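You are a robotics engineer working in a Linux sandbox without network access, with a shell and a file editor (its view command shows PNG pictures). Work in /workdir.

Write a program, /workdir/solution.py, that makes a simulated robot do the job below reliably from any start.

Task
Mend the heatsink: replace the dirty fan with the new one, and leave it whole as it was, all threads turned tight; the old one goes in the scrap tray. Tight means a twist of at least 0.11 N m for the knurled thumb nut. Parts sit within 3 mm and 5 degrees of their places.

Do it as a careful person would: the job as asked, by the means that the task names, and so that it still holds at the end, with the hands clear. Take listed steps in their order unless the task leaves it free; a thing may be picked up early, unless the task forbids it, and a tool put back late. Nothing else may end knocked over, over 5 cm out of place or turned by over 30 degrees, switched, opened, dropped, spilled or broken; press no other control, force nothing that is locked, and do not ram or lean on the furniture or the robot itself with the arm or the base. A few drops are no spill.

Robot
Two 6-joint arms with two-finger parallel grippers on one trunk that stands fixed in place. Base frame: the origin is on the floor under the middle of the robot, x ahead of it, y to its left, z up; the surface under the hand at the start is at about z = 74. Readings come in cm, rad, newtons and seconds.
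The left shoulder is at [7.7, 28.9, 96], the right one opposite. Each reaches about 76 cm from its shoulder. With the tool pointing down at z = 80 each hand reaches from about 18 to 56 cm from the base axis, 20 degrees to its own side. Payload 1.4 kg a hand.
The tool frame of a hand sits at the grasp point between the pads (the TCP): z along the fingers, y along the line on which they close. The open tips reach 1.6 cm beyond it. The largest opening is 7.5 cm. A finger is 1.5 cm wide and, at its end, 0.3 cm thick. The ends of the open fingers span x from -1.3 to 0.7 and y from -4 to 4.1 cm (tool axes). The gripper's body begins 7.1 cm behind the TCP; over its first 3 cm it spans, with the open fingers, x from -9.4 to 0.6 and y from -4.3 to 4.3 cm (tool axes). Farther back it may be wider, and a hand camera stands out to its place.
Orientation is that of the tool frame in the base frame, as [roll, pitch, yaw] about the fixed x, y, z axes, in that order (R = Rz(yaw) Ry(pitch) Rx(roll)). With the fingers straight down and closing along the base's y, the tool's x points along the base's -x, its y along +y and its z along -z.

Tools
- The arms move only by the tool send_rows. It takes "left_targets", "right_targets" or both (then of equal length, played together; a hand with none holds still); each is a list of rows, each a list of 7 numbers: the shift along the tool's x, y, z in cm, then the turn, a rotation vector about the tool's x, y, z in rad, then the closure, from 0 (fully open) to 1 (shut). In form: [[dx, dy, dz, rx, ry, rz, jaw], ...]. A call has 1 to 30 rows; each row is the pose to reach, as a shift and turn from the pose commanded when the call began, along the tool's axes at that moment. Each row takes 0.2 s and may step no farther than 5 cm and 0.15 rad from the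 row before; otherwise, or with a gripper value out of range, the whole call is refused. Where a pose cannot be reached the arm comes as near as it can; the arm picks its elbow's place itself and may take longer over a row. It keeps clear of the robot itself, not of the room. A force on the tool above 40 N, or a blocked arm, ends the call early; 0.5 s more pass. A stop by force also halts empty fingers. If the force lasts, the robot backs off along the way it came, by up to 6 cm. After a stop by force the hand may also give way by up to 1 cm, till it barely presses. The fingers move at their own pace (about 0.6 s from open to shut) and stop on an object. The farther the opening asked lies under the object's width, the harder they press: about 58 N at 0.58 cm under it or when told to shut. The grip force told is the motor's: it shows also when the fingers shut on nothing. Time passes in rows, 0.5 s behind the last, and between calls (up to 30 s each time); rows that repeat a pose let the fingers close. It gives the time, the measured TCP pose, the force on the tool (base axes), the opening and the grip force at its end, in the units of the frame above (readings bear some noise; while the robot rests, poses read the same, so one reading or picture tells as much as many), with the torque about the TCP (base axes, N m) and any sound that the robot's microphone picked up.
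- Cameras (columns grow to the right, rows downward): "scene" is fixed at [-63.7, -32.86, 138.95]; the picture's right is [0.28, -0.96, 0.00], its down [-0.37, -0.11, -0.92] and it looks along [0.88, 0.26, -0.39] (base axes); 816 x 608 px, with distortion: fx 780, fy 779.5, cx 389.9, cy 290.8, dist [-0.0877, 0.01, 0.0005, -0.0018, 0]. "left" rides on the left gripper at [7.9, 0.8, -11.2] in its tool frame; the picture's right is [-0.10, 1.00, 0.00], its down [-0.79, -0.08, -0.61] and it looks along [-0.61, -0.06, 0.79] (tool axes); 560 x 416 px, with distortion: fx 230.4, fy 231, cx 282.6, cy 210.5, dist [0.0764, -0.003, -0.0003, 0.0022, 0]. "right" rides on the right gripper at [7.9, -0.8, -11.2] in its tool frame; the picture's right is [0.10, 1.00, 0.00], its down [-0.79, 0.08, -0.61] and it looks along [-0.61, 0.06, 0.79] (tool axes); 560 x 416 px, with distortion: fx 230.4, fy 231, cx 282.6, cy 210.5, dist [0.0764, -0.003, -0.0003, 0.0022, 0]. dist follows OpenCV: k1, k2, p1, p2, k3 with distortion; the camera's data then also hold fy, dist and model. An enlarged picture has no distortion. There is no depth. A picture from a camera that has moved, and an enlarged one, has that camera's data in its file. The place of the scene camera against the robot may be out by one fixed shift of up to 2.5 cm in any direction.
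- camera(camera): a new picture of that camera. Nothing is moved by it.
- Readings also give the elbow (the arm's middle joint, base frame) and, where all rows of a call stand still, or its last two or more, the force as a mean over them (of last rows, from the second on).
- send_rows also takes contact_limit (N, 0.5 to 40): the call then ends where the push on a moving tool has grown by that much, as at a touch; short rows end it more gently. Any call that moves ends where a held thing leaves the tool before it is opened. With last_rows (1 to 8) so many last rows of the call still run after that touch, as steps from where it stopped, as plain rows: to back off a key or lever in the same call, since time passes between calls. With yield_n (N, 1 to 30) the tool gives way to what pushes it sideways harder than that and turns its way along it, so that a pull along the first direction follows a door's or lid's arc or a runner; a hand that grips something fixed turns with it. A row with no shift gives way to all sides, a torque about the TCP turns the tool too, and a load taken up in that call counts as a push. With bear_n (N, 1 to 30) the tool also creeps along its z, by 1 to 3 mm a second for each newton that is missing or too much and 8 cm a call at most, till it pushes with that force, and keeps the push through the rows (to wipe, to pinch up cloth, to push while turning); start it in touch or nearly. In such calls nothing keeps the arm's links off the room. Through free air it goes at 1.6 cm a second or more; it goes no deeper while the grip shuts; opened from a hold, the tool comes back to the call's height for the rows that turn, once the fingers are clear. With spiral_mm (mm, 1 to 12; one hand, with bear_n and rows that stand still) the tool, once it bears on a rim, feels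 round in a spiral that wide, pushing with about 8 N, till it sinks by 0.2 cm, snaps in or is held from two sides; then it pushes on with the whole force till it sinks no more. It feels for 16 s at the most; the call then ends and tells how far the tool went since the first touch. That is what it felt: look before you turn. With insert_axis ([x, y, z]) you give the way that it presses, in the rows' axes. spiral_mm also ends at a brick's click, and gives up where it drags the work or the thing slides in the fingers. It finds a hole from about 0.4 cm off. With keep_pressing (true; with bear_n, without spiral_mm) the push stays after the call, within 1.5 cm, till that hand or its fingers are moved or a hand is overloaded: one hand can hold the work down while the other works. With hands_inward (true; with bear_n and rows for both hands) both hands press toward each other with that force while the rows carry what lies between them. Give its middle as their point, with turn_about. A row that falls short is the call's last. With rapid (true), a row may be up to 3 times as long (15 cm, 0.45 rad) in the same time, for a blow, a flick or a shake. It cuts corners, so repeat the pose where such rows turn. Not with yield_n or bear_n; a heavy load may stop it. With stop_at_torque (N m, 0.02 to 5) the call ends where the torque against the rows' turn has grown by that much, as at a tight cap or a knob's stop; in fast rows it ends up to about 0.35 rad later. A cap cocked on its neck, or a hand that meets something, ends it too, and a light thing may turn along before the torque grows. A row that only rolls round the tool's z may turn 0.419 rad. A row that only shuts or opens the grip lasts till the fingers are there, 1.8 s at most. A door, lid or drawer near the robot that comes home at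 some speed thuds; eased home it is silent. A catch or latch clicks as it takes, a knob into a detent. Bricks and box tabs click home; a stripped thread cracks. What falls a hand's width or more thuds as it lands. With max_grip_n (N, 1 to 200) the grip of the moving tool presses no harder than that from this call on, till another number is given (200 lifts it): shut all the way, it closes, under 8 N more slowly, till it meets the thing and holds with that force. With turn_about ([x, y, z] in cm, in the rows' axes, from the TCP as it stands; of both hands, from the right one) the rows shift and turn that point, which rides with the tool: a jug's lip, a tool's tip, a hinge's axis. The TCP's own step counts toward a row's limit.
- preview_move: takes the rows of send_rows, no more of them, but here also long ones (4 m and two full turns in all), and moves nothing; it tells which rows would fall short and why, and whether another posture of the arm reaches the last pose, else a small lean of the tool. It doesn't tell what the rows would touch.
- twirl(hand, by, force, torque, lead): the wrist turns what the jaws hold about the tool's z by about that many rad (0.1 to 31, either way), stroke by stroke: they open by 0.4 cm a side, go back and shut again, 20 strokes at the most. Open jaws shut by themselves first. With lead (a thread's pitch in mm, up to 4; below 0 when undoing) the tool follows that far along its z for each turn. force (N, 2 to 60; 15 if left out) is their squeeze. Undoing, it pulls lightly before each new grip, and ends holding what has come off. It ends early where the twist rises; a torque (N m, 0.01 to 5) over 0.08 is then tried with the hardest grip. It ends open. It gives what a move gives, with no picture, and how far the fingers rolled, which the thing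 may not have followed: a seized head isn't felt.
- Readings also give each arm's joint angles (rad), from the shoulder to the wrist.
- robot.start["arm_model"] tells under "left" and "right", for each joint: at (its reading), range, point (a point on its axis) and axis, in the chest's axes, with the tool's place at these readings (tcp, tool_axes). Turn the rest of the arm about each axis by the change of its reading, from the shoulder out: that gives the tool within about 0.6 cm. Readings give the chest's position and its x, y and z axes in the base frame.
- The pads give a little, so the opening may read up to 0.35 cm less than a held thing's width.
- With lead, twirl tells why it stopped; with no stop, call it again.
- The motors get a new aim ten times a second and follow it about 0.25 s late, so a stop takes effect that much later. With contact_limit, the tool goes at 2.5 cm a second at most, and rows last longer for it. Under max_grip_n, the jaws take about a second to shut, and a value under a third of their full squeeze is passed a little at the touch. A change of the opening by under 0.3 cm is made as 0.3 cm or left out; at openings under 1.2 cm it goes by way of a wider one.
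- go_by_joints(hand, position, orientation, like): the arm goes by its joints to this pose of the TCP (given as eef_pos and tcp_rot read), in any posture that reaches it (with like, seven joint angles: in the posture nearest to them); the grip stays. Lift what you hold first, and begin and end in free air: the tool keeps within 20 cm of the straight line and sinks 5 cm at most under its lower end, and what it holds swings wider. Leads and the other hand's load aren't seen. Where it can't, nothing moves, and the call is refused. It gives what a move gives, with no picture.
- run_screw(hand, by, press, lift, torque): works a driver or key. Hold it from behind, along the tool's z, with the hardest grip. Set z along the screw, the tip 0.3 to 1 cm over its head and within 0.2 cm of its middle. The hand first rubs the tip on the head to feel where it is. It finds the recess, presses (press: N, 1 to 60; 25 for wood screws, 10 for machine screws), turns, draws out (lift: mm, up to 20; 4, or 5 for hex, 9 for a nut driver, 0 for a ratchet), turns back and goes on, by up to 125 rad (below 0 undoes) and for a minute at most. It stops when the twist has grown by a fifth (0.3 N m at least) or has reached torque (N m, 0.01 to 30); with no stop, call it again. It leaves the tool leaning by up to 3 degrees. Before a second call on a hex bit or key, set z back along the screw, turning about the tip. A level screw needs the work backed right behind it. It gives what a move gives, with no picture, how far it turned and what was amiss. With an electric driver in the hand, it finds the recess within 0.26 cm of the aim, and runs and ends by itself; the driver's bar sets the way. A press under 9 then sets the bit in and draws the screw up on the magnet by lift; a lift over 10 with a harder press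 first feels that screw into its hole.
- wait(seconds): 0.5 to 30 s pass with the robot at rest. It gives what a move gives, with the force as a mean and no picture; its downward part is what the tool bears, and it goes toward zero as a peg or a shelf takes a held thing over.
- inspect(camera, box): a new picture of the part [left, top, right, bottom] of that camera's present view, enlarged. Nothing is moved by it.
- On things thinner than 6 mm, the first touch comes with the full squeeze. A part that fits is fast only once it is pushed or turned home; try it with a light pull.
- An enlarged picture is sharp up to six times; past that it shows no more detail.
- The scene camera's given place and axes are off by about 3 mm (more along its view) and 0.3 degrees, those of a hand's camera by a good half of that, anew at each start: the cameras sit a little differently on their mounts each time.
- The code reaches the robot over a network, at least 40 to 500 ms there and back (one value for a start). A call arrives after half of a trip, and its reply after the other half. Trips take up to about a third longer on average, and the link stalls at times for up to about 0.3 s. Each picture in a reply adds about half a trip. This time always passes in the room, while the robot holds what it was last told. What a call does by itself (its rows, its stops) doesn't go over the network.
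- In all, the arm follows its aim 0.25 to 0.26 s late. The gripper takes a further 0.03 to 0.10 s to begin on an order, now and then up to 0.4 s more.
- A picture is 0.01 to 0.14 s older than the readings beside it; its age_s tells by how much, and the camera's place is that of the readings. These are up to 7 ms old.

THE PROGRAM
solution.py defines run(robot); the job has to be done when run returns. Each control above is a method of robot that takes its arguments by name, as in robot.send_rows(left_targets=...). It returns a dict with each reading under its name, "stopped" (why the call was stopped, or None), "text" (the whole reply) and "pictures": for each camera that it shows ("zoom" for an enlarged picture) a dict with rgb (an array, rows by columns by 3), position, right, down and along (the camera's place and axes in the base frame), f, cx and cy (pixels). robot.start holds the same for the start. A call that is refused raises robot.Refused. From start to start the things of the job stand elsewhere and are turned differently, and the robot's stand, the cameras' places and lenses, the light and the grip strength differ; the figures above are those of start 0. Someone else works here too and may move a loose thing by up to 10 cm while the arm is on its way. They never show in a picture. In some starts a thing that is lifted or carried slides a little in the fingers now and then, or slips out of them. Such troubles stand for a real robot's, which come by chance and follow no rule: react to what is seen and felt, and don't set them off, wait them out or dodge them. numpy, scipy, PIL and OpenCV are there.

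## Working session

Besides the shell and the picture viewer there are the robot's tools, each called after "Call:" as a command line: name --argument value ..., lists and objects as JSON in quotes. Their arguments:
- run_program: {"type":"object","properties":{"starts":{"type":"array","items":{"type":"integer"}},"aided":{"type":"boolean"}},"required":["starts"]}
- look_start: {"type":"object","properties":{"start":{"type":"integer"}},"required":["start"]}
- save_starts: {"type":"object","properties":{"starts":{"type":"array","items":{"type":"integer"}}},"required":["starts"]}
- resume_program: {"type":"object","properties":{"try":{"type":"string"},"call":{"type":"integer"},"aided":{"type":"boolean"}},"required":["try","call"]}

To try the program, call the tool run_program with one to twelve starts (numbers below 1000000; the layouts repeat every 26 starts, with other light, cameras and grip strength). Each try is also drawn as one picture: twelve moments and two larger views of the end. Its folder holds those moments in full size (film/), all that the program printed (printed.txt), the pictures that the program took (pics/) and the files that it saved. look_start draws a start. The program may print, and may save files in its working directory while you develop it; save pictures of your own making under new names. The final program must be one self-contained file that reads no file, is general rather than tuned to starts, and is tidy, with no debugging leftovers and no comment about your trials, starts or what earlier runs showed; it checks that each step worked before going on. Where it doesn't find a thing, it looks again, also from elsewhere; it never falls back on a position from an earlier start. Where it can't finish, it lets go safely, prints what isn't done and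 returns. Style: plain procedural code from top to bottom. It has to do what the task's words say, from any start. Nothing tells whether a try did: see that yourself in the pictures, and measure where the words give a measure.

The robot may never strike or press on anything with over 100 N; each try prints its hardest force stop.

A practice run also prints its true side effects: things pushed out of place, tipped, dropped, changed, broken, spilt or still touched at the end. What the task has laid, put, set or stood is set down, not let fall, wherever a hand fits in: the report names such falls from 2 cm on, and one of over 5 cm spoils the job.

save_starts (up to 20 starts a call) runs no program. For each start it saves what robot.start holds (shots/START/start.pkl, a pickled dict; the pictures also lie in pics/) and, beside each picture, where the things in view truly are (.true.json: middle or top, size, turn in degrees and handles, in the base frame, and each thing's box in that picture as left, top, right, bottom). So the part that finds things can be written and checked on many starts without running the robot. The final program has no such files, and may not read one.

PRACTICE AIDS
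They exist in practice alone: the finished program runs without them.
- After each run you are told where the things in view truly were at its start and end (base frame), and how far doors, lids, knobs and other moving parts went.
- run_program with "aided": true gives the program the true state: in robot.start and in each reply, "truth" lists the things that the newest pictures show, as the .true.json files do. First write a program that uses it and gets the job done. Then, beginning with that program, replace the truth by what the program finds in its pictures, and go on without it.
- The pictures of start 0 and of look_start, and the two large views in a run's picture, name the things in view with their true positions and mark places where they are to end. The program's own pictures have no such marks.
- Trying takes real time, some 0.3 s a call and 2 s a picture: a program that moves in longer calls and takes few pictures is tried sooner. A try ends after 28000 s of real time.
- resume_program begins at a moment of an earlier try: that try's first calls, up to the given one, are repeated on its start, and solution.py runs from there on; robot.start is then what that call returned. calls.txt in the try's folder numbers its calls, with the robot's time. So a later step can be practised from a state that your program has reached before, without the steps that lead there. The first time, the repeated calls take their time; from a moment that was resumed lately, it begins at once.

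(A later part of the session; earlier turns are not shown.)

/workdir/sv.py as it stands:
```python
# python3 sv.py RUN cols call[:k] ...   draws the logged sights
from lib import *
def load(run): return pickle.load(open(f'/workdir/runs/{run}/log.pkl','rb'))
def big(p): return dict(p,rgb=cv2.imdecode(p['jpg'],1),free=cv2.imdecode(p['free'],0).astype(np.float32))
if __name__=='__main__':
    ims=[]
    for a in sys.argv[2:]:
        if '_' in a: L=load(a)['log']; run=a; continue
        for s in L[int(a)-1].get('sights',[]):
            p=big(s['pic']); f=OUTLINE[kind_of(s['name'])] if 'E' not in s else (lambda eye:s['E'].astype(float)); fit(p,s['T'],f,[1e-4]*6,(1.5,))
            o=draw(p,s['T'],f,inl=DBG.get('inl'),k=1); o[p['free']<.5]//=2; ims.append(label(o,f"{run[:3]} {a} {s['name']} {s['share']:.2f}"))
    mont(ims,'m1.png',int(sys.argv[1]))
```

```bash
cd /workdir && cat src/e_look.py
```

```text
# ---------------------------------------------------------------- looking

ENOUGH = {'sink': 0.8, 'rest': 0.75, 'tray': 0.7, 'new fan': 0.6, 'dirty fan': 0.6, 'filter': 0.55,
          'guard': 0.58, 'nut': 0.45}
NUT_SLACK = (0.5, 0.5, 0.1, 0.005, 0.005, 0.15)
# The left hand's x, y, turn and tilt for looks over the table; the right hand mirrors them.
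SURVEY_VIEWS = (((34, 10, -20, 20), (32, 13, -40, 0), (32, 13, 40, 0)),
                ((30, 13, 0, 0), (28, 25, 0, 0), (36, 2, 0, 8), (42, 20, 0, 25)),
                ((26, 2, -80, 0), (26, 2, 80, 0), (44, 0, -30, 20)))
FINGER_SOLIDS = ([(-4.1, 0, -2.65), (-1.75, -0.12, 0.1), (-0.45, -0.14, 1.4), (0.85, -0.1, 1.55),
                  (0.85, 0.25, 1.55), (0.85, 0.75, -1.4), (-4.1, 0.9, -2.65)],
                 [(0.85, 0.75, -1.4), (0.85, 2.1, -4.7), (0.85, 0, -1.4), (-4.1, 0, -2.65), (-6.3, 0, -4.7),
                  (-9.4, 0, -7.1), (-9.4, 3, -7.1), (0.85, 2.6, -7.1)])


def develop(arm, picture, bare=False):
    """The picture with the camera's true pose and, unless bare, the hand and its load masked."""
    tool = where(arm)
    picture = dict(picture, camera=tool @ arm['mount'] @ inv(arm['given']) @ inv(arm['read']) @ camera_pose(picture))
    solids = [app(tool, (np.array(P) + [0, arm['opening'] / 2, 0]) * [1, s, 1]) for P in FINGER_SOLIDS for s in (-1, 1)]
    solids.append(app(tool, corners(5.3, 9, -5.5, -13) + [-5.3, 0, 0]))
    if arm['load']:
        solids.append(solid(arm['load'], tool @ arm['held'], 0.25))
    return cover(picture, [] if bare else solids)


def snap(arm, points=None):
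    """A picture of the hand's camera, enlarged round the points if any are given.
    An arm that is nearly stretched needs time to stop swinging."""
    if arm['joints'][2] < 0.75:
        call('wait', seconds=0.8)
    if points is None:
        return call('camera', camera=arm['name'])['pictures'][arm['name']]
    uv = project(dict(arm['lens'], camera=where(arm) @ arm['mount']), points)
    size = np.array(arm['lens']['rgb'].shape[1::-1])
    low = np.clip(uv.min(0), 0, size - 40)
    box = np.r_[low, np.clip(uv.max(0), low + 40, size)].astype(int).tolist()
    return call('inspect', camera=arm['name'], box=box)['pictures']['zoom']


def calibrate_mount(arm):
    """Finds how the camera sits on the hand from the outline of the fingers."""
    tool = where(arm)
    picture = develop(arm, snap(arm, app(tool, corners(3, arm['opening'] / 2 + 2, 2, -4))), bare=True)
    seen, share, _ = fit(picture, tool, lambda _: finger_outline(arm['opening']),
                         (0.4, 0.4, 0.4, 0.006, 0.006, 0.006), (12, 9, 6, 4, 3, 2, 1.5))
    if share > 0.6:
        arm['mount'] = inv(seen) @ tool @ arm['mount']
    return share > 0.75


def stack_outline(eye):
    """The plate, with few points on its shadowy near edges, and whatever is uppermost on the studs."""
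    plate = sink_outline(eye)
    layers = ('guard', 'filter', 'dirty fan', 'new fan')
    top = next((name for name in layers if name in S['things'] and seated(name)), None)
    if top:
        upper = OUTLINE[top](eye - [0, 0, SEAT[top]])
        upper[:, 2] += SEAT[top]
    else:
        upper = np.vstack([line((x, y, 6.3), (x, y, 9.6), (1, 0, 0), 0, 30, 0.2) for x, y in STUDS.values()])
    return np.vstack([plate[plate[:, 2] > 0.5], plate[plate[:, 2] < 0.5][::5], upper])


def sink_in(arm, raw, radius=0):
    """The heatsink's pose and the fit's information in a picture, or None.
    If it is not where it should be, it is sought within the radius at several heights."""
    picture, sink, spread = develop(arm, raw), place_of('sink'), np.array([1, 1, 1, 0.03, 0.03, 0.05])
    for height in (None, 0, 1.5, -1.5, 3, -3) if radius else (None,):
        rough, share, _ = (fit(picture, sink, sink_outline, spread) if height is None
                           else detect(picture, 'sink', turned(up(sink, height), 'sink', 18), radius, 2 * spread))
        plain = share >= ENOUGH['sink']
        level = fit(picture, pose(rz(yaw_of(rough)), rough[:3, 3]), sink_outline, spread * [1, 1, 1, 0.01, 0.01, 1])[0]
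        fits = [fit(picture, start, stack_outline, 0.4 * spread, (12, 10, 8, 6, 4, 3, 2, 1.5)[first:])
                for start in ((level, rough) if plain else (sink, level, rough)) for first in (0, 4)]
        seen, whole, information = max(fits, key=lambda result: result[1])
        DBG['sink'], DBG['stack'] = share, whole
        if whole > (0.3 if plain else 0.6):
            return seen, information
    return None


def snap_sink(arm):
    sink = place_of('sink')
    return snap(arm, np.vstack([solid('sink', sink, 1.0), app(sink, corners(3.3, 3.3, 11.8))]))


def see_sink(arm):
    """Brings the arm's errors and the heatsink's place up to date. The hand must not touch anything."""
    before, raw = place_of('sink'), snap_sink(arm)
    sight = sink_in(arm, raw, 4)
    if sight is None:
        S['things']['sink']['sure'] = False
        raise RuntimeError('the heatsink is not where it was')
    learn(arm, *sight)
    if arm['trained'] and norm(diff(place_of('sink'), before) * [1, 1, 0, 0, 0, 5]) > 0.6:
        raise RuntimeError('the heatsink has moved')
    return raw


def remember(name, T, mounted=False):
    S['things'][name] = dict(pose=inv(place_of('sink')) @ T if mounted else T, mounted=mounted, sure=True)


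def sight_of(arm, name, expected, spread, radius, raw=None, bare=False):
    """The thing's pose near the expected one, or None."""
    kind = kind_of(name)
    picture = develop(arm, raw or snap(arm, solid(name, expected, 1.0 + 0.4 * radius)), bare)
    if kind == 'nut':
        picture = shrunk(picture, min(1, 22 * norm(picture['camera'][:3, 3] - expected[:3, 3]) / picture['f']))
        spread = spread if lies(expected) else (*spread[:5], 0.001)
    if kind in ('rest', 'tray'):
        picture = cover(picture, [solid(other, place_of(other), 0.3)
                                  for other in ('guard', 'filter', 'dirty fan', 'sink') if other in S['things']])
    seen, share, _ = fit(picture, expected, OUTLINE[kind], spread)
    if share < ENOUGH[kind] + 0.15:
        seen, share, _ = max((seen, share, None), detect(picture, kind, turned(expected, kind, 12), radius, spread),
                             key=lambda result: result[1])
    S.update(picture=picture, share=share)
    DBG['sight'] = (picture, seen, share)
    faint = (behind_shelf(picture['camera'][:3, 3], solid(name, expected, 1.0)).any()
             or kind == 'nut' and lean_of(expected) > 135)
    return seen if share >= ENOUGH[kind] * (0.75 if faint else 1) and has_tint(picture, seen, kind) else None


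def hub_label(T, radius):
    """The writing on the hub of the fan at T, from the last picture, in the fan's own axes."""
    steps = np.arange(-radius, radius, 0.025)
    grid = np.stack(np.meshgrid(steps, steps, [2.44]), -1)[:, :, 0]
    grey = sample(S['picture']['rgb'].astype(np.float32).mean(2), project(S['picture'], app(T, grid)))
    inside = np.hypot(grid[..., 0], grid[..., 1]) < 0.95
    return inside * (cv2.GaussianBlur(grey, (0, 0), 1) - cv2.GaussianBlur(grey, (0, 0), 3))


def locate(arm, name):
    """Looks at a thing from close by and notes its pose; raises RuntimeError if it has left its place.
    One that the shelf hides from here is taken to lie where it was last seen."""
    thing, expected = S['things'][name], place_of(name)
    slack = {'nut': NUT_SLACK, 'rest': (0.5, 0.5, 0.2, 0.002, 0.002, 0.03),
             'tray': (0.5, 0.5, 0.2, 0.002, 0.002, 0.03)}.get(kind_of(name), (0.5, 0.5, 0.4, 0.03, 0.03, 0.1))
    seen = sight_of(arm, name, expected, slack, 2.5)
    if seen is None:
        thing['sure'] = False
        if behind_shelf(S['picture']['camera'][:3, 3], expected[None, :3, 3]).all():
            return expected
        arm['barred'] += [] if thing['mounted'] else [arm['command']]
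        raise RuntimeError('the %s is not where it was' % name)
    if name == 'dirty fan' and thing['mounted']:
        S['label'] = hub_label(seen, 0.9)
    remember(name, seen, thing['mounted'])
    return seen


def check_hold(arm, raw=None):
    """Measures how the load lies in the fingers now, if it stands out from its background."""
    name, tool = arm['load'], where(arm)
    if not holds(arm, name):
        raise RuntimeError('the %s has left the fingers' % name)
    slack = (0.3, 0.3, 0.1, 0.01, 0.01, 0.001) if kind_of(name) == 'nut' else (0.3, 0.3, 0.3, 0.1, 0.1, 0.1)
    raw, best = raw or snap(arm, solid(name, tool @ arm['held'], 1.4)), (0, arm['held'])
    for pitch in (0,) if kind_of(name) == 'nut' else (0, -10, 10, -20, 20, -30, 30):
        expected = tool @ pose(rotv([0, rad(pitch), 0])) @ arm['held']
        seen = sight_of(arm, name, expected, slack, 1.5 if pitch else 1.0, raw, bare=True)
        if seen is not None and S['share'] > best[0] + 0.05:
            best = S['share'], inv(tool) @ seen
        if best[0] > ENOUGH[kind_of(name)] + 0.08:
            break
    arm['held'] = best[1]


def use(arm):
    """Learns an arm's errors round the heatsink before it first works."""
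    if arm['trained']:
        return
    misses = 0
    for turn, distance, tilt in ((0, 14, 0), (-65, 12, 0), (65, 12, 0), (0, 12, 24)):
        point = app(place_of('sink'), (0, 0, 3))
        views = [pinch(point, bearing(arm, point) + k * turn, t) @ pose(p=(0, 0, -distance))
                 for k in (1, 0.5) for t in range(tilt, 41, 8)]
        view = next((T for T in views if effort(arm, T, 7.5) < 3), None)
        if view is not None:
            travel(arm, view, 7.5)
            sight = sink_in(arm, snap_sink(arm), 6)
            if sight:
                learn(arm, *sight)
            else:
                misses += 1
    if misses > 1:
        S['things']['sink']['sure'] = False
        raise RuntimeError('the heatsink is not where it was')
    arm['trained'] = True


def pick_out(arm, raw, names):
    """Notes those of the big things that show in a wide picture."""
    for name in names:
        picture = develop(arm, raw)
        if name != 'sink':
            sink = place_of('sink')
            picture = cover(picture, [solid('sink', sink, 0.3), app(sink, corners(3.5, 3.5, 11.3))])
        spread = (2.0 if name == 'sink' else 0.6) * np.array([1, 1, 1, 0.03, 0.03, 0.2])
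        guesses = [turned(pose(p=MAP_MIDDLE + (0, 0, z)), name) for z in ((-2, 2) if name == 'sink' else (0,))]
        seen, share, _ = max((detect(picture, name, group, MAP_RADIUS, spread) for group in guesses),
                             key=lambda result: result[1])
        if share > ENOUGH[name] + 0.1 and part_in_view(picture, seen, name) > (0.75 if name == 'sink' else 0.6):
            remember(name, pose(rz(yaw_of(seen)), (*seen[:2, 3], TABLE)))


def chart_table(arm, raw):
    """Adds to the map of bare table what this picture shows of it: smooth, bright and joined to the heatsink."""
    image, in_view = from_above(develop(arm, raw), MAP_MIDDLE, MAP_RADIUS, MAP_CELL)
    level = np.log(image + 25)
    slope = np.hypot(cv2.Sobel(level, cv2.CV_32F, 1, 0), cv2.Sobel(level, cv2.CV_32F, 0, 1)).max(2) / 8
    local = abs(app(inv(place_of('sink')), MAP_PLACES))
    ring = in_view & (abs(np.maximum(local[..., 0] - 8, local[..., 1] - 6.5) - 2) < 1)
    if ring.any():
        bright = image.mean(2) > 0.6 * np.percentile(image.mean(2)[ring], 75)
        patches = cv2.connectedComponents(np.uint8(in_view & bright & (slope < 0.035)), connectivity=4)[1]
        S['bare'] |= np.isin(patches, patches[ring & (patches > 0)])


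def uncovered(names, margin):
    """The cells of the map that lie farther than margin from these things."""
    return np.all([(abs(app(inv(place_of(name)), MAP_PLACES))[..., :2] > np.add(SIZE[kind_of(name)][:2], margin)).any(2)
                   for name in names], 0)


def chart_clutter():
    """Takes whatever stands beyond the bare table, and is not known, to rise steeply from its foot."""
    bare = cv2.morphologyEx(np.uint8(S['bare']), cv2.MORPH_OPEN, np.ones((7, 7))) > 0
    strange = np.maximum.accumulate(bare) & ~bare & uncovered(('sink', 'rest', 'tray', 'new fan'), 3)
    S['clutter'] = 3 * MAP_CELL * cv2.distanceTransform(np.uint8(strange), cv2.DIST_L2, 5)


def survey(names):
    """Looks over the table with both hands, from as many places as it takes to find the things."""
    for views in SURVEY_VIEWS:
        for side, arm in ((1, S['left']), (-1, S['right'])):
            for x, y, yaw, tilt in views:
                missing = [name for name in names if not S['things'].get(name, {}).get('sure')]
                if not missing and arm['looks'] > 2:
                    break
                travel(arm, pinch(np.array([x, side * y, TABLE + 23]), side * yaw, tilt), None if arm['load'] else 7.5)
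                arm['looks'] += 1
                if not arm['gauged'] and not arm['trained']:
                    arm['gauged'] = calibrate_mount(arm)
                raw = snap(arm)
                if 'sink' in missing:
                    pick_out(arm, raw, ['sink'])
                    S['doubt'][-3:, -3:] += 9 * np.eye(3)
                sight = S['things'].get('sink', {}).get('sure') and sink_in(arm, raw, 8)
                if sight:
                    learn(arm, *sight, (0.1, 0.015))
                    chart_table(arm, raw)
                    pick_out(arm, raw, [name for name in missing if name != 'sink'])
    missing = [name for name in names if not S['things'].get(name, {}).get('sure')]
    if missing:
        raise RuntimeError('not found: ' + ', '.join(missing))
```

```bash
cd /workdir && cat src/d_arm.py
```

```text
# ---------------------------------------------------------------- the arms
# The arms are not where they read. A Kalman filter learns their errors, and the heatsink's place,
# from every picture of the heatsink's base plate.

JOINTS = [0, 1, 3, 4, 5, 6]
PER_ARM = 36


def reading(reply, hand):
    return pose(Rotation.from_euler('xyz', reply[hand + '_tcp_rot']).as_matrix(), reply[hand + '_eef_pos'])


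def camera_pose(picture):
    return rigid([picture['right'], picture['down'], picture['along']], picture['position'])


def setup(robot):
    S.update(robot=robot, errors=np.zeros(2 * PER_ARM + 3), doubt=np.eye(2 * PER_ARM + 3), things={}, detours=[],
             shelf=SHELF_FRONT, bare=np.zeros(MAP_PLACES.shape[:2], bool), clutter=np.zeros(MAP_PLACES.shape[:2]))
    for i, hand in enumerate(HANDS):
        lens, tool = robot.start['pictures'][hand], reading(robot.start, hand)
        mount = inv(tool) @ camera_pose(lens)
        S[hand] = dict(name=hand, model=robot.start['arm_model'][hand], lens=lens, given=mount, mount=mount,
                       columns=np.arange(PER_ARM) + i * PER_ARM, command=tool, adrift=True, width=7.5,
                       load=None, barred=[], way_back=[], looks=0, gauged=False, trained=False)
    note(robot.start)


def note(reply):
    for hand in HANDS:
        if hand + '_tcp_rot' in reply:
            S[hand].update(read=reading(reply, hand), joints=np.array(reply[hand + '_joint angles'])[JOINTS],
                           opening=reply[hand + '_opening'], twist=reply[hand + '_torque'][2])
    return reply


def call(control, **arguments):
    return note(getattr(S['robot'], control)(**arguments))


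def chain(arm, joints):
    """Tool pose, Jacobian, joint axes and points on them at these joint angles."""
    model, T, axes, points = arm['model'], pose(p=(0, 0, 96)), [], []
    for i, angle in zip(JOINTS, joints):
        axis, point = unit(np.array(model['axis'][i])), np.array(model['point'][i])
        axes.append(T[:3, :3] @ axis)
        points.append(app(T, point))
        R = rotv(axis * (angle - model['at'][i]))
        T = T @ pose(R, point - R @ point)
    T, axes, points = T @ rigid(model['tool_axes'], model['tcp']), np.array(axes), np.array(points)
    return T, np.vstack([np.cross(axes, T[:3, 3] - points).T, axes.T]), axes, points


def bearing(arm, place):
    d = place[:2] - np.array(arm['model']['point'][0][:2])
    return np.degrees(np.arctan2(d[1], d[0]))


def heading(arm, T):
    """The tool's turn about the vertical, counted from the side on which the wrist can reach it."""
    ahead = bearing(arm, T[:3, 3])
    return ahead + wrap(np.degrees(np.arctan2(-T[0, 1], T[1, 1])) - ahead)


def joints_for(arm, T):
    """Joint angles for tool pose T, and how far they keep from their stops (below 0: out of reach)."""
    ahead, sense = bearing(arm, T[:3, 3]), arm['model']['axis'][0][2]
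    joints = np.array([sense * rad(ahead), 0.6, 1.3, 1.2, 1.57, sense * rad(ahead - heading(arm, T))])
    low, high = np.array(arm['model']['range'])[JOINTS].T
    for _ in range(20):
        tool, J = chain(arm, joints)[:2]
        miss = diff(T, tool)
        if abs(miss).max() < 1e-3:
            return joints, min(((joints - low) * [1, 1, 0.6, 1, 1, 1]).min(),
                               ((high - joints) * [1, 1, 1, 2, 1, 1.5]).min())
        step = np.linalg.solve(J.T @ J + 1e-9 * np.eye(6), J.T @ miss)
        joints = joints + step * min(1, 0.4 / abs(step).max())
    return joints, -1.0


def lever(offset):
    """How a small shift and turn about a point moves a frame at this offset from it."""
    A = np.eye(6)
    A[:3, 3:] = np.cross(np.eye(3), offset).T
    return A


def sensitivity(arm, joints):
    """How the tool's pose depends on the errors: the joints' offsets, scales and sag, the arm's
    stand, the tool's seat, and a part that holds only near the present posture."""
    T, J, axes, points = chain(arm, joints)
    middle = [0.5, 0.7, 1.2, 1.3, 1.57, 0]
    sag = (np.cross(points[5] - points, [0, 0, -1.0]) * axes).sum(1)
    F = np.zeros((6, len(S['errors'])))
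    F[:, arm['columns']] = np.c_[J * rad(2), J * (joints - middle) * rad(0.2), J * sag * rad(0.06),
                                 lever(T[:3, 3] - [42, 0, 80]) * np.repeat([0.5, rad(0.5)], 3),
                                 np.kron(np.eye(2), T[:3, :3]) * np.repeat([0.05, rad(0.3)], 3),
                                 np.diag([0.1, 0.1, 0.06, rad(0.15), rad(0.15), rad(0.15)])]
    return F, J


def where(arm):
    """The tool's true pose as well as it is known, with the play in the shoulder."""
    F, J = sensitivity(arm, arm['joints'])
    lag = np.linalg.solve(J, diff(arm['command'], arm['read']))[0]
    return shift(arm['read'], F @ S['errors'] - J[:, 0] * rad(0.14) * np.tanh(lag / rad(0.1)))


def aim(arm, T, rounds=2):
    """The command that takes the tool to the true pose T."""
    command = T
    for _ in range(rounds):
        command = shift(T, -sensitivity(arm, joints_for(arm, command)[0])[0] @ S['errors'])
    return command


def learn(arm, seen, information, blur=(0.01, 0.0005)):
    """Updates the errors and the heatsink's place from the pose in which it was seen, give or take blur (cm, rad).
    The other things were placed against the heatsink and follow it, unless it has really moved."""
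    sink, P = S['things']['sink'], S['doubt']
    miss = diff(seen, sink['pose'])
    H = -lever(sink['pose'][:3, 3] - where(arm)[:3, 3]) @ sensitivity(arm, arm['joints'])[0]
    H[[0, 1, 5], [-3, -2, -1]] = 1, 1, rad(3)
    noise = 0.5 * np.linalg.inv(information + 1e-3 * np.eye(6)) + np.diag(np.repeat(blur, 3)) ** 2
    surprise = miss @ np.linalg.solve(H @ P @ H.T + noise, miss)
    moved = arm['trained'] and (surprise > 40 or P[-1, -1] > 4)
    P[-3:, -3:] += np.eye(3) * (4 if moved else 1e-4)
    gain = P @ H.T @ np.linalg.inv(H @ P @ H.T + noise)
    S['errors'] += gain @ miss
    S['doubt'] = P - gain @ H @ P
    x, y, turn = S['errors'][-3:]
    middle = sink['pose'][:3, 3]
    change = pose(rz(3 * turn), middle + [x, y, 0]) @ pose(p=-middle)
    for thing in [sink] if moved else S['things'].values():
        if not thing['mounted']:
            thing['pose'] = change @ thing['pose']
    S['errors'][-3:] = 0
    S['shelf'] = SHELF_FRONT + where(arm)[0, 3] - arm['read'][0, 3]
    DBG['learn'] = (miss, surprise)


def path(arm, A, B, step):
    """Poses from A to B, at most step cm and 0.14 rad apart, that keep the wrist off its stop."""
    a, b = heading(arm, A), heading(arm, B)
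    level = rz(-a) @ A[:3, :3]
    lean, way = logr(rz(-b) @ B[:3, :3] @ level.T), B[:3, 3] - A[:3, 3]
    n = int(max(norm(way) / step, norm(lean + [0, 0, rad(b - a)]) / 0.14)) + 1
    return [pose(rz(a + (b - a) * s) @ rotv(lean * s) @ level, A[:3, 3] + way * s) for s in np.arange(1, n + 1) / n]


def send(arm, commands, step=3.0, **options):
    """Runs the arm through the commands; raises RuntimeError if it is stopped or falls short."""
    commands = [C for A, B in zip([arm['command']] + commands, commands) for C in path(arm, A, B, step)]
    while commands:
        batch, commands, start, before = commands[:30], commands[30:], arm['command'], arm['joints']
        rows = [inv(arm['command']) @ C for C in batch]
        rows = [np.r_[R[:3, 3], logr(R[:3, :3]), 1 - arm['width'] / 7.5].tolist() for R in rows]
        reply = call('send_rows', **{arm['name'] + '_targets': rows}, **options)
        arm['command'] = batch[-1]
        local, fade = arm['columns'][-6:], np.exp(-0.03 - norm(arm['joints'] - before))
        S['errors'][local] *= fade
        S['doubt'][local] *= fade
        S['doubt'][:, local] *= fade
        S['doubt'][local, local] += 1 - fade ** 2
        trouble = reply['stopped'] or next((key for key in reply if 'out of reach' in key), None)
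        if trouble:
            arm['barred'].append((batch + commands)[-1])
            trail = [start] + batch
            gaps = [norm(diff(C, arm['read']) * [1, 1, 1, 9, 9, 9]) for C in trail]
            back = [C for C, gap in zip(trail[:np.argmin(gaps)], gaps) if gap > 1][-1:]
            arm.update(command=arm['read'], adrift=True, way_back=[] if reply['stopped'] else back)
            raise RuntimeError(trouble)


def move(arm, T, step=0.4):
    send(arm, [aim(arm, T)], step)


def jaws(arm, width, force=200):
    arm['width'] = width
    send(arm, [arm['command']], max_grip_n=force)


def settle(arm, T, tolerance):
    """Takes out what the joints' friction leaves of the way to T."""
    for _ in range(4):
        miss = diff(T, where(arm))
        if norm(miss[:3]) > 1.2:
            arm['barred'].append(arm['command'])
            raise RuntimeError('the hand is held up')
        if norm(miss[:2]) < tolerance and abs(miss[2]) < 1.5 * tolerance:
            return
        send(arm, [shift(arm['command'], 0.8 * miss)] * 2)


# ---------------------------------------------------------------- getting about

# The room that the robot keeps between a hand and its own body: pairs of balls in the tool's frame.
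HAND_BALLS = np.array([(x, s * y, z, radius) for s in (-1, 1) for x, y, z, radius in (
    (-0.4, 3.3, 0.5, 1.5), (-0.5, 3.3, -0.7, 1.6), (-0.7, 3.3, -1.8, 1.8), (-1.8, 3.4, -4.3, 3.2), (-7.5, 4.3, -7, 2.5),
    (-1, 4.6, -6.7, 2.2), (8.5, 1, -11.6, 2.4), (-4.2, 0, -15, 3.8), (-4.3, 0, -23, 4.5))])


def place_of(name):
    thing = S['things'][name]
    return S['things']['sink']['pose'] @ thing['pose'] if thing['mounted'] else thing['pose']


def kind_of(name):
    return 'nut' if 'nut' in name else name


def solid(name, T, margin=0.0):
    a, b, high = SIZE[kind_of(name)]
    return app(T, corners(a + margin, b + margin, high + margin, -margin))


def pinch(point, yaw, tilt):
    """The tool leaning by tilt degrees, with the lowest corners of its fingers level with the point."""
    t = rad(tilt)
    low = max(1.58 * np.cos(t) + 0.7 * np.sin(t), 1.5 * np.cos(t) - 0.45 * np.sin(t))
    return pose(rz(yaw) @ rotv([0, -t, 0]) @ np.diag([-1.0, 1, -1]), point + rz(yaw) @ [-0.12 - 0.01 * tilt, 0, low])


def over(T, z):
    """The tool z cm higher than at T, in the plane of its fingers."""
    return shift(T, np.r_[z * unit([0, 0, 1] - T[2, 1] * T[:3, 1]), 0, 0, 0])


def hand_points(width):
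    """Points on the fingers, the gripper's body, the wrist and the camera, in the tool's frame."""
    fingers = ((0.7, 1.55, 0.3), (-0.45, 1.45, 0.3), (0.7, 0, 0.4), (-1.65, 0, 0.4), (0.7, -2.2, 1),
               (-3.6, -2.2, 1), (0.7, -4.7, 2), (-3, -4.7, 2), (-6.2, -4.7, 2), (-9.7, -5.4, 2))
    camera = ((3.5, -12), (6.2, -12.3), (9.6, -9.7), (11.3, -11.9))
    return np.array([(x, s * (width / 2 + thick), z) for s in (-1, 1) for x, z, thick in fingers]
                    + [(x, y, z) for x in (-9.4, -7, -4.4, -2, 0.6) for y in np.linspace(-4.6, 4.6, 5)
                       for z in (-7.1, -11)]
                    + [(x, y, z) for x in (-8, 0) for y in (-4, 0, 4) for z in (-15, -19, -23)]
                    + [(x, y, z) for x, z in camera for y in (-3, 0, 3)])


def rise_needed(T, points, skip=(), gap=0.8):
    """How much higher than T the points must be to clear the things by gap."""
    need = 0.0
    for name, thing in S['things'].items():
        if name not in skip and not thing['mounted'] and name not in (S['left']['load'], S['right']['load']):
            local = app(inv(pose(rz(yaw_of(thing['pose'])), thing['pose'][:3, 3])) @ T, points)
            box = (*SIZE[kind_of(name)][:2], solid(name, thing['pose'])[:, 2].max() - thing['pose'][2, 3])
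            for a, b, high in [(8, 6.5, 1), (6, 4.2, 5.8), (3.4, 3.4, 11.6)] if name == 'sink' else [box]:
                over = (abs(local[:, 0]) < a + gap) & (abs(local[:, 1]) < b + gap)
                need = max(need, high + gap - local[over, 2].min(initial=99))
    return need


def into_clutter(places):
    """How deep the places may lie in things that are on the table but not part of the job."""
    cells = np.clip((places - MAP_PLACES[0, 0])[:, :2] / MAP_CELL, 0, len(MAP_PLACES) - 1).astype(int)
    return (TABLE + S['clutter'][tuple(cells.T)] - places[:, 2])[places[:, 2] > TABLE + 2].max(initial=0)


def into_shelf(arm, command, gap, passing=False):
    """How far the hand and its load reach past the front of the robot's shelf.
    A hand that is passing up or down has to keep out from under it, too."""
    balls = HAND_BALLS
    if arm['load']:
        balls = np.vstack([balls, np.c_[solid(arm['load'], arm['held']), np.full(8, 0.5)]])
    x, _, z = app(command, balls[:, :3]).T
    beside = np.maximum(z - SHELF_TOP, 0 if passing else np.maximum(SHELF_UNDERSIDE - z, 0))
    room = (balls[:, 3] + gap) ** 2 - beside ** 2
    return (SHELF_FRONT + np.sqrt(abs(room)) - x)[room > 0].max(initial=0)


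def before_shelf(arm, T, passing=True):
    """T, drawn out from the shelf as far as needed, and in the plane of the fingers if that leads out."""
    way = np.cross(T[:3, 1], [0, 0, 1])
    way = way / way[0] if abs(way[0]) > 0.5 else np.array([1, 0, 0])
    return shift(T, np.r_[into_shelf(arm, aim(arm, T), 1.3 if passing else 0.3, passing) * way, 0, 0, 0])


def effort(arm, T, width, skip=(), rise=0.0):
    """The cost of working at T and up to rise above it; 30 or more: it collides or is out of reach."""
    if T[2, 2] > 0.35 or abs(T[2, 1]) > 0.75:
        return 200
    command = aim(arm, T, 1)
    margin = min(joints_for(arm, up(command, z))[1] for z in {0.0, rise})
    points = hand_points(width)
    hit = rise_needed(T, points, skip) + into_shelf(arm, command, 0)
    barred = any(norm(diff(command, B) * [1, 1, 0.3, 9, 9, 9]) < 2.2 for B in arm['barred'])
    grounded = app(T, points)[:, 2].min() < TABLE - 0.25
    return (100 * (margin < 0.08 or grounded) + 30 * (hit > 0) + 10 * hit + 50 * barred + 10 * max(0, 0.45 - margin)
            + abs(heading(arm, T) - bearing(arm, T[:3, 3])) / 150 + max(0, 17 - (T @ arm['mount'])[0, 3]) / 3
            + 4 * into_shelf(arm, command, 0.8, True) + min(3 * into_clutter(app(T, points)), 20))


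def eased(arm, T):
    """T, leaned outward as far as it takes to keep the wrist off its stop."""
    outward = rz(bearing(arm, T[:3, 3])) @ [0, -1, 0]
    leaning = (shift(T, np.r_[0, 0, 0, rad(a) * outward]) for a in range(0, 41, 4))
    return next((L for L in leaning if joints_for(arm, L)[1] > 0.1), T)


def lift(arm):
    send(arm, [eased(arm, before_shelf(arm, up(arm['command'], z), z > 2)) for z in (1.0, 2.0, 3.0)], 0.6)


def anchor(arm):
    """Rows count from the last command, so a hand that was stopped or kept back is given that pose outright."""
    try:
        call('go_by_joints', hand=arm['name'], position=arm['command'][:3, 3].tolist(),
             orientation=Rotation.from_matrix(arm['command'][:3, :3]).as_euler('xyz').tolist(),
             like=np.insert(arm['joints'], 2, 0).tolist())
        arm['adrift'] = False
    except S['robot'].Refused:
        arm['adrift'] = True


def go(arm, T, width=None):
    """Goes up, over whatever is in the way, and down to T."""
    def over_shelf(X):
        command = aim(arm, X, 1)
        return next(z for z in range(40) if not into_shelf(arm, up(command, z), 1.2, True))

    arm['adrift'] |= norm(diff(arm['read'], arm['command'])[:2]) > 0.45
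    start, points = where(arm), hand_points(max(arm['opening'], width or 0))
    if arm['load']:
        points = np.vstack([points, solid(arm['load'], arm['held'])])
    way = [start] + path(arm, start, T, 1.5)
    z = np.array([X[2, 3] + max(rise_needed(X, points, gap=1.5), over_shelf(X)) for X in way])
    z = np.max([z, np.r_[z[1:], 0], np.r_[0, z[:-1]]], 0)
    z = np.minimum(np.maximum.accumulate(z), np.maximum.accumulate(z[::-1])[::-1])
    commands = [eased(arm, aim(arm, up(X, height - X[2, 3]))) for X, height in zip(way, z)]
    if z[0] > start[2, 3] + 0.3 or arm['adrift']:
        send(arm, commands[:1], 1.0)
    if arm['adrift']:
        anchor(arm)
    if width is not None:
        arm['width'] = width
    send(arm, commands[1:] + [eased(arm, aim(arm, T))] * 3, 1.8)


def glide(arm, T):
    """Takes a hand that is high above the table to T, turning all its joints evenly."""
    postures = np.linspace(arm['joints'], joints_for(arm, aim(arm, T))[0], 12)[1:-1]
    send(arm, [chain(arm, joints)[0] for joints in postures] + [aim(arm, T)] * 3, 1.8)


def park(arm):
    home, tool = pinch(np.array([27, 37 if arm['name'] == 'left' else -37, TABLE + 26]), 0, 0), where(arm)
    if tool[2, 3] > TABLE + 27 and lean_of(tool) < 145:
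        glide(arm, home)
    elif norm(diff(tool, home)[:3]) > 4:
        go(arm, home)


def other_arm(arm):
    return S['left' if arm['name'] == 'right' else 'right']


def travel(arm, T, width=None):
    park(other_arm(arm))
    go(arm, T, width)
```

```bash
cd /workdir && cat src/h_job.py src/z_dev.py; cat t47.py; cat mk.sh final.py
```

```text
# ---------------------------------------------------------------- the job

def recover():
    """After a mishap: notes a load that has gone, opens empty hands, and takes the hands back and up a little."""
    call('wait', seconds=0.5)
    for arm in (S[hand] for hand in HANDS):
        name = arm['load']
        if name and not holds(arm, name):
            remember(name, where(arm) @ arm['held'])
            S['things'][name]['sure'], arm['load'] = False, None
        if not arm['load'] and arm['width'] == 0:
            jaws(arm, min(7.5, arm['opening'] + 2))
        if arm['way_back']:
            send(arm, [arm['way_back'].pop()], 0.6)
        if where(arm)[2, 3] < TABLE + 15:
            lift(arm)


def attempt(step, *arguments):
    S['left']['barred'], S['right']['barred'] = [], []
    for tries in range(10):
        S['tries'] = tries
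        try:
            if tries:
                recover()
            return step(*arguments)
        except RuntimeError as trouble:
            if tries == 9 or 'nowhere' in str(trouble) and tries > 1:
                raise
            DBG['mishap']()
            print('Trying again:', trouble)


def note_stack():
    for name in ('dirty fan', 'filter', 'guard', *STUDS):
        S['things'][name] = dict(pose=pose(p=(*STUDS.get(name, (0, 0)), SEAT[kind_of(name)])), mounted=True, sure=True)
    survey(['sink', 'rest', 'tray', 'new fan'])
    chart_clutter()


def withdraw(arm):
    """Sets down whatever the hand still holds and takes the hand out of the way."""
    try:
        attempt(recover)
        if arm['load']:
            attempt(stand, arm['load'])
        attempt(park, arm)
    except (RuntimeError, S['robot'].Refused) as trouble:
        print('The %s hand could not withdraw: %s.' % (arm['name'], trouble))


def run(robot):
    setup(robot)
    steps = [('find the things', note_stack),
             ('take off the first nut', take_off_nut, 'first nut'),
             ('take off the second nut', take_off_nut, 'second nut'),
             ('lay the guard aside', set_aside, 'guard', (0, 4, 1.0)),
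             ('lay the filter aside', set_aside, 'filter', (0, -4, 1.2)),
             ('scrap the dirty fan', scrap, 'dirty fan'),
             ('mount the new fan', mount, 'new fan'),
             ('mount the filter', mount, 'filter'),
             ('mount the guard', mount, 'guard'),
             ('tighten the first nut', put_on_nut, 'first nut'),
             ('tighten the second nut', put_on_nut, 'second nut')]
    del steps[:DBG.get('skip', 0)]
    try:
        while steps:
            DBG['step'](steps[0][0])
            attempt(*steps[0][1:])
            steps.pop(0)
    except (RuntimeError, robot.Refused) as trouble:
        print('Giving up: %s. Not done: %s.' % (trouble, ', '.join(step[0] for step in steps)))
    for hand in HANDS:
        withdraw(S[hand])


# dev hooks
import pickle,traceback,time
np.set_printoptions(precision=2,suppress=True,linewidth=200)
LOG=[]; NOTES=[]; T0=time.time()
def say(*a): NOTES.append(f"[{len(LOG)}] "+' '.join(f'{x:.2f}' if isinstance(x,float) else str(x) for x in a))
_call=call
def call(control,**kw):
    r=_call(control,**kw); LOG.append(dict(name=control,kw=kw,r={k:v for k,v in r.items() if k not in ('pictures','text')},cmd={h:S[h]['command'] for h in HANDS})); return r
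def _small(p): return dict({k:v for k,v in p.items() if k not in('rgb','free')},jpg=cv2.imencode('.jpg',p['rgb'],[1,96])[1],free=cv2.imencode('.png',np.uint8(p['free']))[1])
_sight_of=sight_of
def sight_of(arm,name,expected,*a,**k):
    r=_sight_of(arm,name,expected,*a,**k); p,T,sh=DBG['sight']
    LOG[-1].setdefault('sights',[]).append(dict(pic=_small(p),name=name,T=T,share=sh,expected=expected,tool=where(arm)))
    if r is None or not ('nut' in name and S['things'][name]['mounted']): say('  sight',name,'held' if arm['load']==name else '',float(sh),diff(T,expected)*[10,10,10,57,57,57])
    return r
_sink_in=sink_in
def sink_in(arm,raw,*a):
    r=_sink_in(arm,raw,*a)
    if r is None or DBG['sink']<.85: say('  sink share',DBG['sink'],DBG['stack'])
    LOG[-1].setdefault('sights',[]).append(dict(pic=_small(develop(arm,raw)),name='sink',T=r[0] if r else place_of('sink'),share=DBG['sink'],stack=DBG.get('stack'),E=stack_outline(app(inv(place_of('sink')),(where(arm)@arm['mount'])[:3,3])).astype(np.float16)))
    return r
_learn=learn
def learn(arm,*a):
    _learn(arm,*a); m,s=DBG['learn']
    if s>15 or not arm['trained']: say('  learn',arm['name'],m*[10,10,10,57,57,57],float(s))
_choose=plan_for
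def plan_for(name,base,goals):
    try: return _choose(name,base,goals)
    finally:
        p=DBG['plan']
        if len(p)>1:
            T=on_base(base,p[3])@p[2]; say('  plan',name,float(p[0]),p[1]['name'],'tilt',int(180-lean_of(p[2])),'turn',int(heading(p[1],T)-bearing(p[1],T[:3,3])),'goal',p[3][:3,3],int(yaw_of(p[3])))
DBG['mishap']=lambda: say('MISHAP',traceback.format_exc().strip().split('\n')[-1][14:150],'@',' '.join(f.name for f in traceback.extract_tb(__import__('sys').exc_info()[2])[1:]))
def _hunt(name,p,T,sh):
    say('  hunt',name,float(sh),T[:3,3],int(lean_of(T))); LOG[-1].setdefault('sights',[]).append(dict(pic=_small(p),name=name,T=T,share=sh))
DBG['hunt']=_hunt
def _step(t):
    S['nstep']=S.get('nstep',0)+1
    say('STEP',t,int(time.time()-T0),LOG[-1]['r'].get('clock') if LOG else 0)
    pickle.dump({k:v for k,v in S.items() if k not in('robot','picture')},open('ck%d.pkl'%len(LOG),'wb'))
DBG['step']=_step
DBG['peck']=lambda part,goal: say('  peck',(part[:3,3]-[*goal[:2,3],STUD_TIP])*10,diff(part,goal)[3:]*57,'hover',DBG['hover'][:3]*10)
DBG['stroke']=lambda rise: say('  stroke',DBG['rise']*10,DBG['sight'][2],min(S['left']['twist'],S['right']['twist']),max(S['left']['twist'],S['right']['twist']))
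DBG['grasp']=lambda d: say('  grasp',d[:3]*10)
DBG['label']=lambda s: say('  label',np.array(s))
DBG['lift']=lambda g: say('  lift',float(g))
DBG['twist']=lambda i,t: say('  twist',float(i),np.array(t))
DBG['pass']=lambda c,part,grasp,giver: say('  pass',float(c),giver['name'],'lean',int(lean_of(part)),'grasp',grasp[:3,3],'giver',inv(giver['held'])[:3,3])
_setup=setup
def setup(robot):
    if 'RESUME' not in globals(): return _setup(robot)
    import base64,zlib
    S.update(pickle.loads(zlib.decompress(base64.b64decode(RESUME[0]))),robot=robot); LOG.extend({'r':{}} for _ in range(RESUME[1])); DBG['skip']=S['nstep']-1; S['nstep']-=1
_run=run
def run(robot):
    t0=time.time()
    try: _run(robot)
    except Exception as e: say('CRASH',traceback.format_exc()[-900:]); print('CRASH',repr(e))
    finally:
        say('END',time.time()-t0,time.process_time())
        open('notes.txt','w').write('\n'.join(NOTES)+'\n'); pickle.dump(dict(start=robot.start,log=LOG),open('log.pkl','wb'))
# strokes with hard grip: command below the reading at the grip, force and twist
from sv import *
out=[]
for d in sorted(glob.glob('runs/07[01]*')+glob.glob('runs/068*')):
    run=d.split('/')[1]; L=load(run)['log']; line=run
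    for i,l in enumerate(L[:-2]):
        kw=l['kw']; h='left' if 'left_targets' in kw else 'right' if 'right_targets' in kw else None
        if h and kw.get('max_grip_n')==200 and kw[h+'_targets'][-1][6]==1:
            n=L[i+1]; k=len(n['kw'].get(h+'_targets',[]))
            press=l['r'][h+'_eef_pos'][2]-L[i+2]['cmd'][h][2,3]
            line+=' %s%.2f(F%.1f)'%('U' if k>5 else 't',press,n['r'][h+'_wrist_force'][2]-l['r'][h+'_wrist_force'][2])
            out.append((k>5,press,n['r'][h+'_wrist_force'][2]))
    print(line[:200])
a=np.array(out)
for u in (1,0): b=a[a[:,0]==u]; print(u,len(b),np.percentile(b[:,1],[0,5,25,50,75,100]),np.polyfit(b[:,1],b[:,2],1))
cat src/[a-h]_*.py src/z_dev.py > solution.py; python3 -c "import solution"
import glob,re,ast,collections
s=''.join(open(f).read() for f in sorted(glob.glob('/workdir/src/[a-h]_*.py')))
s='\n'.join(l for l in s.split('\n') if not re.match(r'\s*(DBG|del steps\[:DBG)',l))
assert 'DBG' not in s
open('/workdir/solution.py','w').write(s)
t=ast.parse(s)
loads=collections.Counter(n.id for n in ast.walk(t) if isinstance(n,ast.Name) and isinstance(n.ctx,ast.Load))
for n in t.body:
    names=[n.name] if isinstance(n,ast.FunctionDef) else [x.id for x in ast.walk(n) if isinstance(x,ast.Name) and isinstance(x.ctx,ast.Store)]
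    for k in names:
        if not loads[k] and k not in('run','_'): print('unused global',k)
    if isinstance(n,ast.FunctionDef):
        ld={x.id for x in ast.walk(n) if isinstance(x,ast.Name) and isinstance(x.ctx,ast.Load)}
        st={x.id for x in ast.walk(n) if isinstance(x,ast.Name) and isinstance(x.ctx,ast.Store)}|{x.arg for x in ast.walk(n) if isinstance(x,ast.arg)}
        if st-ld-{'_'}: print('unused in',n.name,st-ld-{'_'})
L=s.split('\n'); print(len(L),'lines;',sum(len(l)>120 for l in L),'over 120')
```

```bash
cd /workdir && python3 t47.py 2>&1 | tail -16; ls runs | tail -14; cat calls.py; cat t40.py
```

```text
068_start350 U0.24(F1.5) U0.17(F-0.3) U0.28(F-2.1) U0.19(F0.3) U0.27(F-0.1) U0.21(F1.3) t-0.28(F-1.4) t-0.35(F-0.8)
068_start351 U0.26(F-0.5) U0.07(F0.8) U0.17(F-1.0) U0.12(F0.2) U0.24(F-2.5) t-0.29(F0.2) t-0.21(F-0.9)
070_start358 U0.07(F1.3) U0.17(F2.3) U-0.03(F-1.0) U0.10(F-0.3) U0.18(F0.0) U0.14(F-0.2) U0.11(F-0.3) t-0.21(F0.4) t-0.07(F-0.4)
070_start361 U0.25(F0.2) U0.14(F3.5) U0.34(F0.4) U0.17(F-1.5) U0.22(F0.5) U0.16(F-0.6) U0.23(F0.9) t-0.31(F-0.8) t-0.24(F0.1)
071_start362 U0.33(F-0.8) U0.23(F1.0) U0.14(F0.6) U0.43(F1.2) U0.20(F0.0) t-0.12(F0.2) t-0.12(F1.0)
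071_start363 U0.36(F1.4) U0.21(F-1.1) U0.33(F2.1) U0.12(F-0.8) t-0.36(F-1.3) t-0.37(F0.0) t-0.26(F-0.8)
071_start364 U0.31(F-1.1) U0.06(F0.9) U0.16(F0.2) U0.15(F0.2) U0.11(F0.5) U0.16(F-1.0) t-0.21(F-0.2) t-0.24(F0.6) t-0.25(F0.2)
071_start365 U0.08(F0.1) U0.08(F-0.8) U0.30(F0.9) U0.30(F-0.5) U0.16(F2.0) t-0.20(F1.8) t-0.25(F-1.5)
071_start366 U0.27(F-1.3) U0.21(F1.1) U0.32(F-1.7) U-0.28(F0.6) U0.61(F3.2) U0.13(F1.2) U0.22(F-1.5) t-0.25(F0.7) t-0.33(F0.4)
071_start367 U0.26(F1.8) U0.17(F0.0) U-0.03(F-0.4) U0.22(F0.6) U0.08(F0.8) U0.17(F-1.1) t-0.34(F2.1) t-0.39(F0.1)
071_start368 U-0.03(F0.1) U0.25(F-1.2) U0.14(F1.8) U0.35(F-0.3) U0.14(F-0.8) U0.06(F0.8) t-0.31(F2.1) t-0.21(F-0.7) t-0.33(F1.1) t-0.19(F0.0)
071_start369 U0.33(F-2.0) U0.30(F1.1) U0.18(F1.3) U0.30(F1.2) U0.14(F0.1) U0.18(F0.9) t-0.40(F0.8) t-0.37(F-1.1) t-0.41(F0.4) t-0.35(F-0.4) t-0.30(F0.8)
071_start370 U0.14(F-1.2) U0.14(F-0.8) U0.17(F0.1) U0.13(F-1.4) t-0.38(F-0.5) t-0.22(F-0.4)
071_start371 U0.17(F0.6) U0.17(F-0.5) U0.12(F-0.9) U0.20(F3.0) U-0.01(F-0.9) U0.24(F1.6) U0.17(F2.6) t-0.19(F-0.8) t-0.28(F-1.1)
1 127 [-0.28  0.03  0.12  0.18  0.25  0.61] [1.79 0.26]
0 52 [-0.43 -0.42 -0.35 -0.29 -0.23 -0.07] [-0.91 -0.11]
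069_start360
069_start361
070_start358
070_start361
071_start362
071_start363
071_start364
071_start365
071_start366
071_start367
071_start368
071_start369
071_start370
071_start371
from sv import *
L=load(sys.argv[1])['log']
for i in range(int(sys.argv[2]),int(sys.argv[3])+1):
    l=L[i-1]; r=l['r']; kw=l['kw']
    h='left' if 'left_targets' in kw or kw.get('hand')=='left' else 'right' if 'right_targets' in kw or kw.get('hand')=='right' else None
    if h: print(i,l['name'],h,len(kw.get(h+'_targets',[])),'pos',r[h+'_eef_pos'],'cmd',l['cmd'][h][:3,3],'j',np.array(r[h+'_joint angles']),'o',r[h+'_opening'],'F',r[h+'_wrist_force'],r['stopped'] or '',[(k[:22],v) for k,v in r.items() if 'reach' in k or 'sound' in k] or '')
    else: print(i,l['name'],kw)
from sv import *
L=load(sys.argv[1])['log']
for i in range(int(sys.argv[2]),int(sys.argv[3])+1):
    l=L[i-1]; r=l['r']; h=sys.argv[4]
    if h+'_torque' in r: print(i,l['name'][:4],'j6 %.3f'%r[h+'_joint angles'][6],'tq',r[h+'_torque'],'F',r[h+'_wrist_force'],'o',r[h+'_opening'],r[h+'_finger_force'],[v for k,v in r.items() if 'sound' in k] or '')
```

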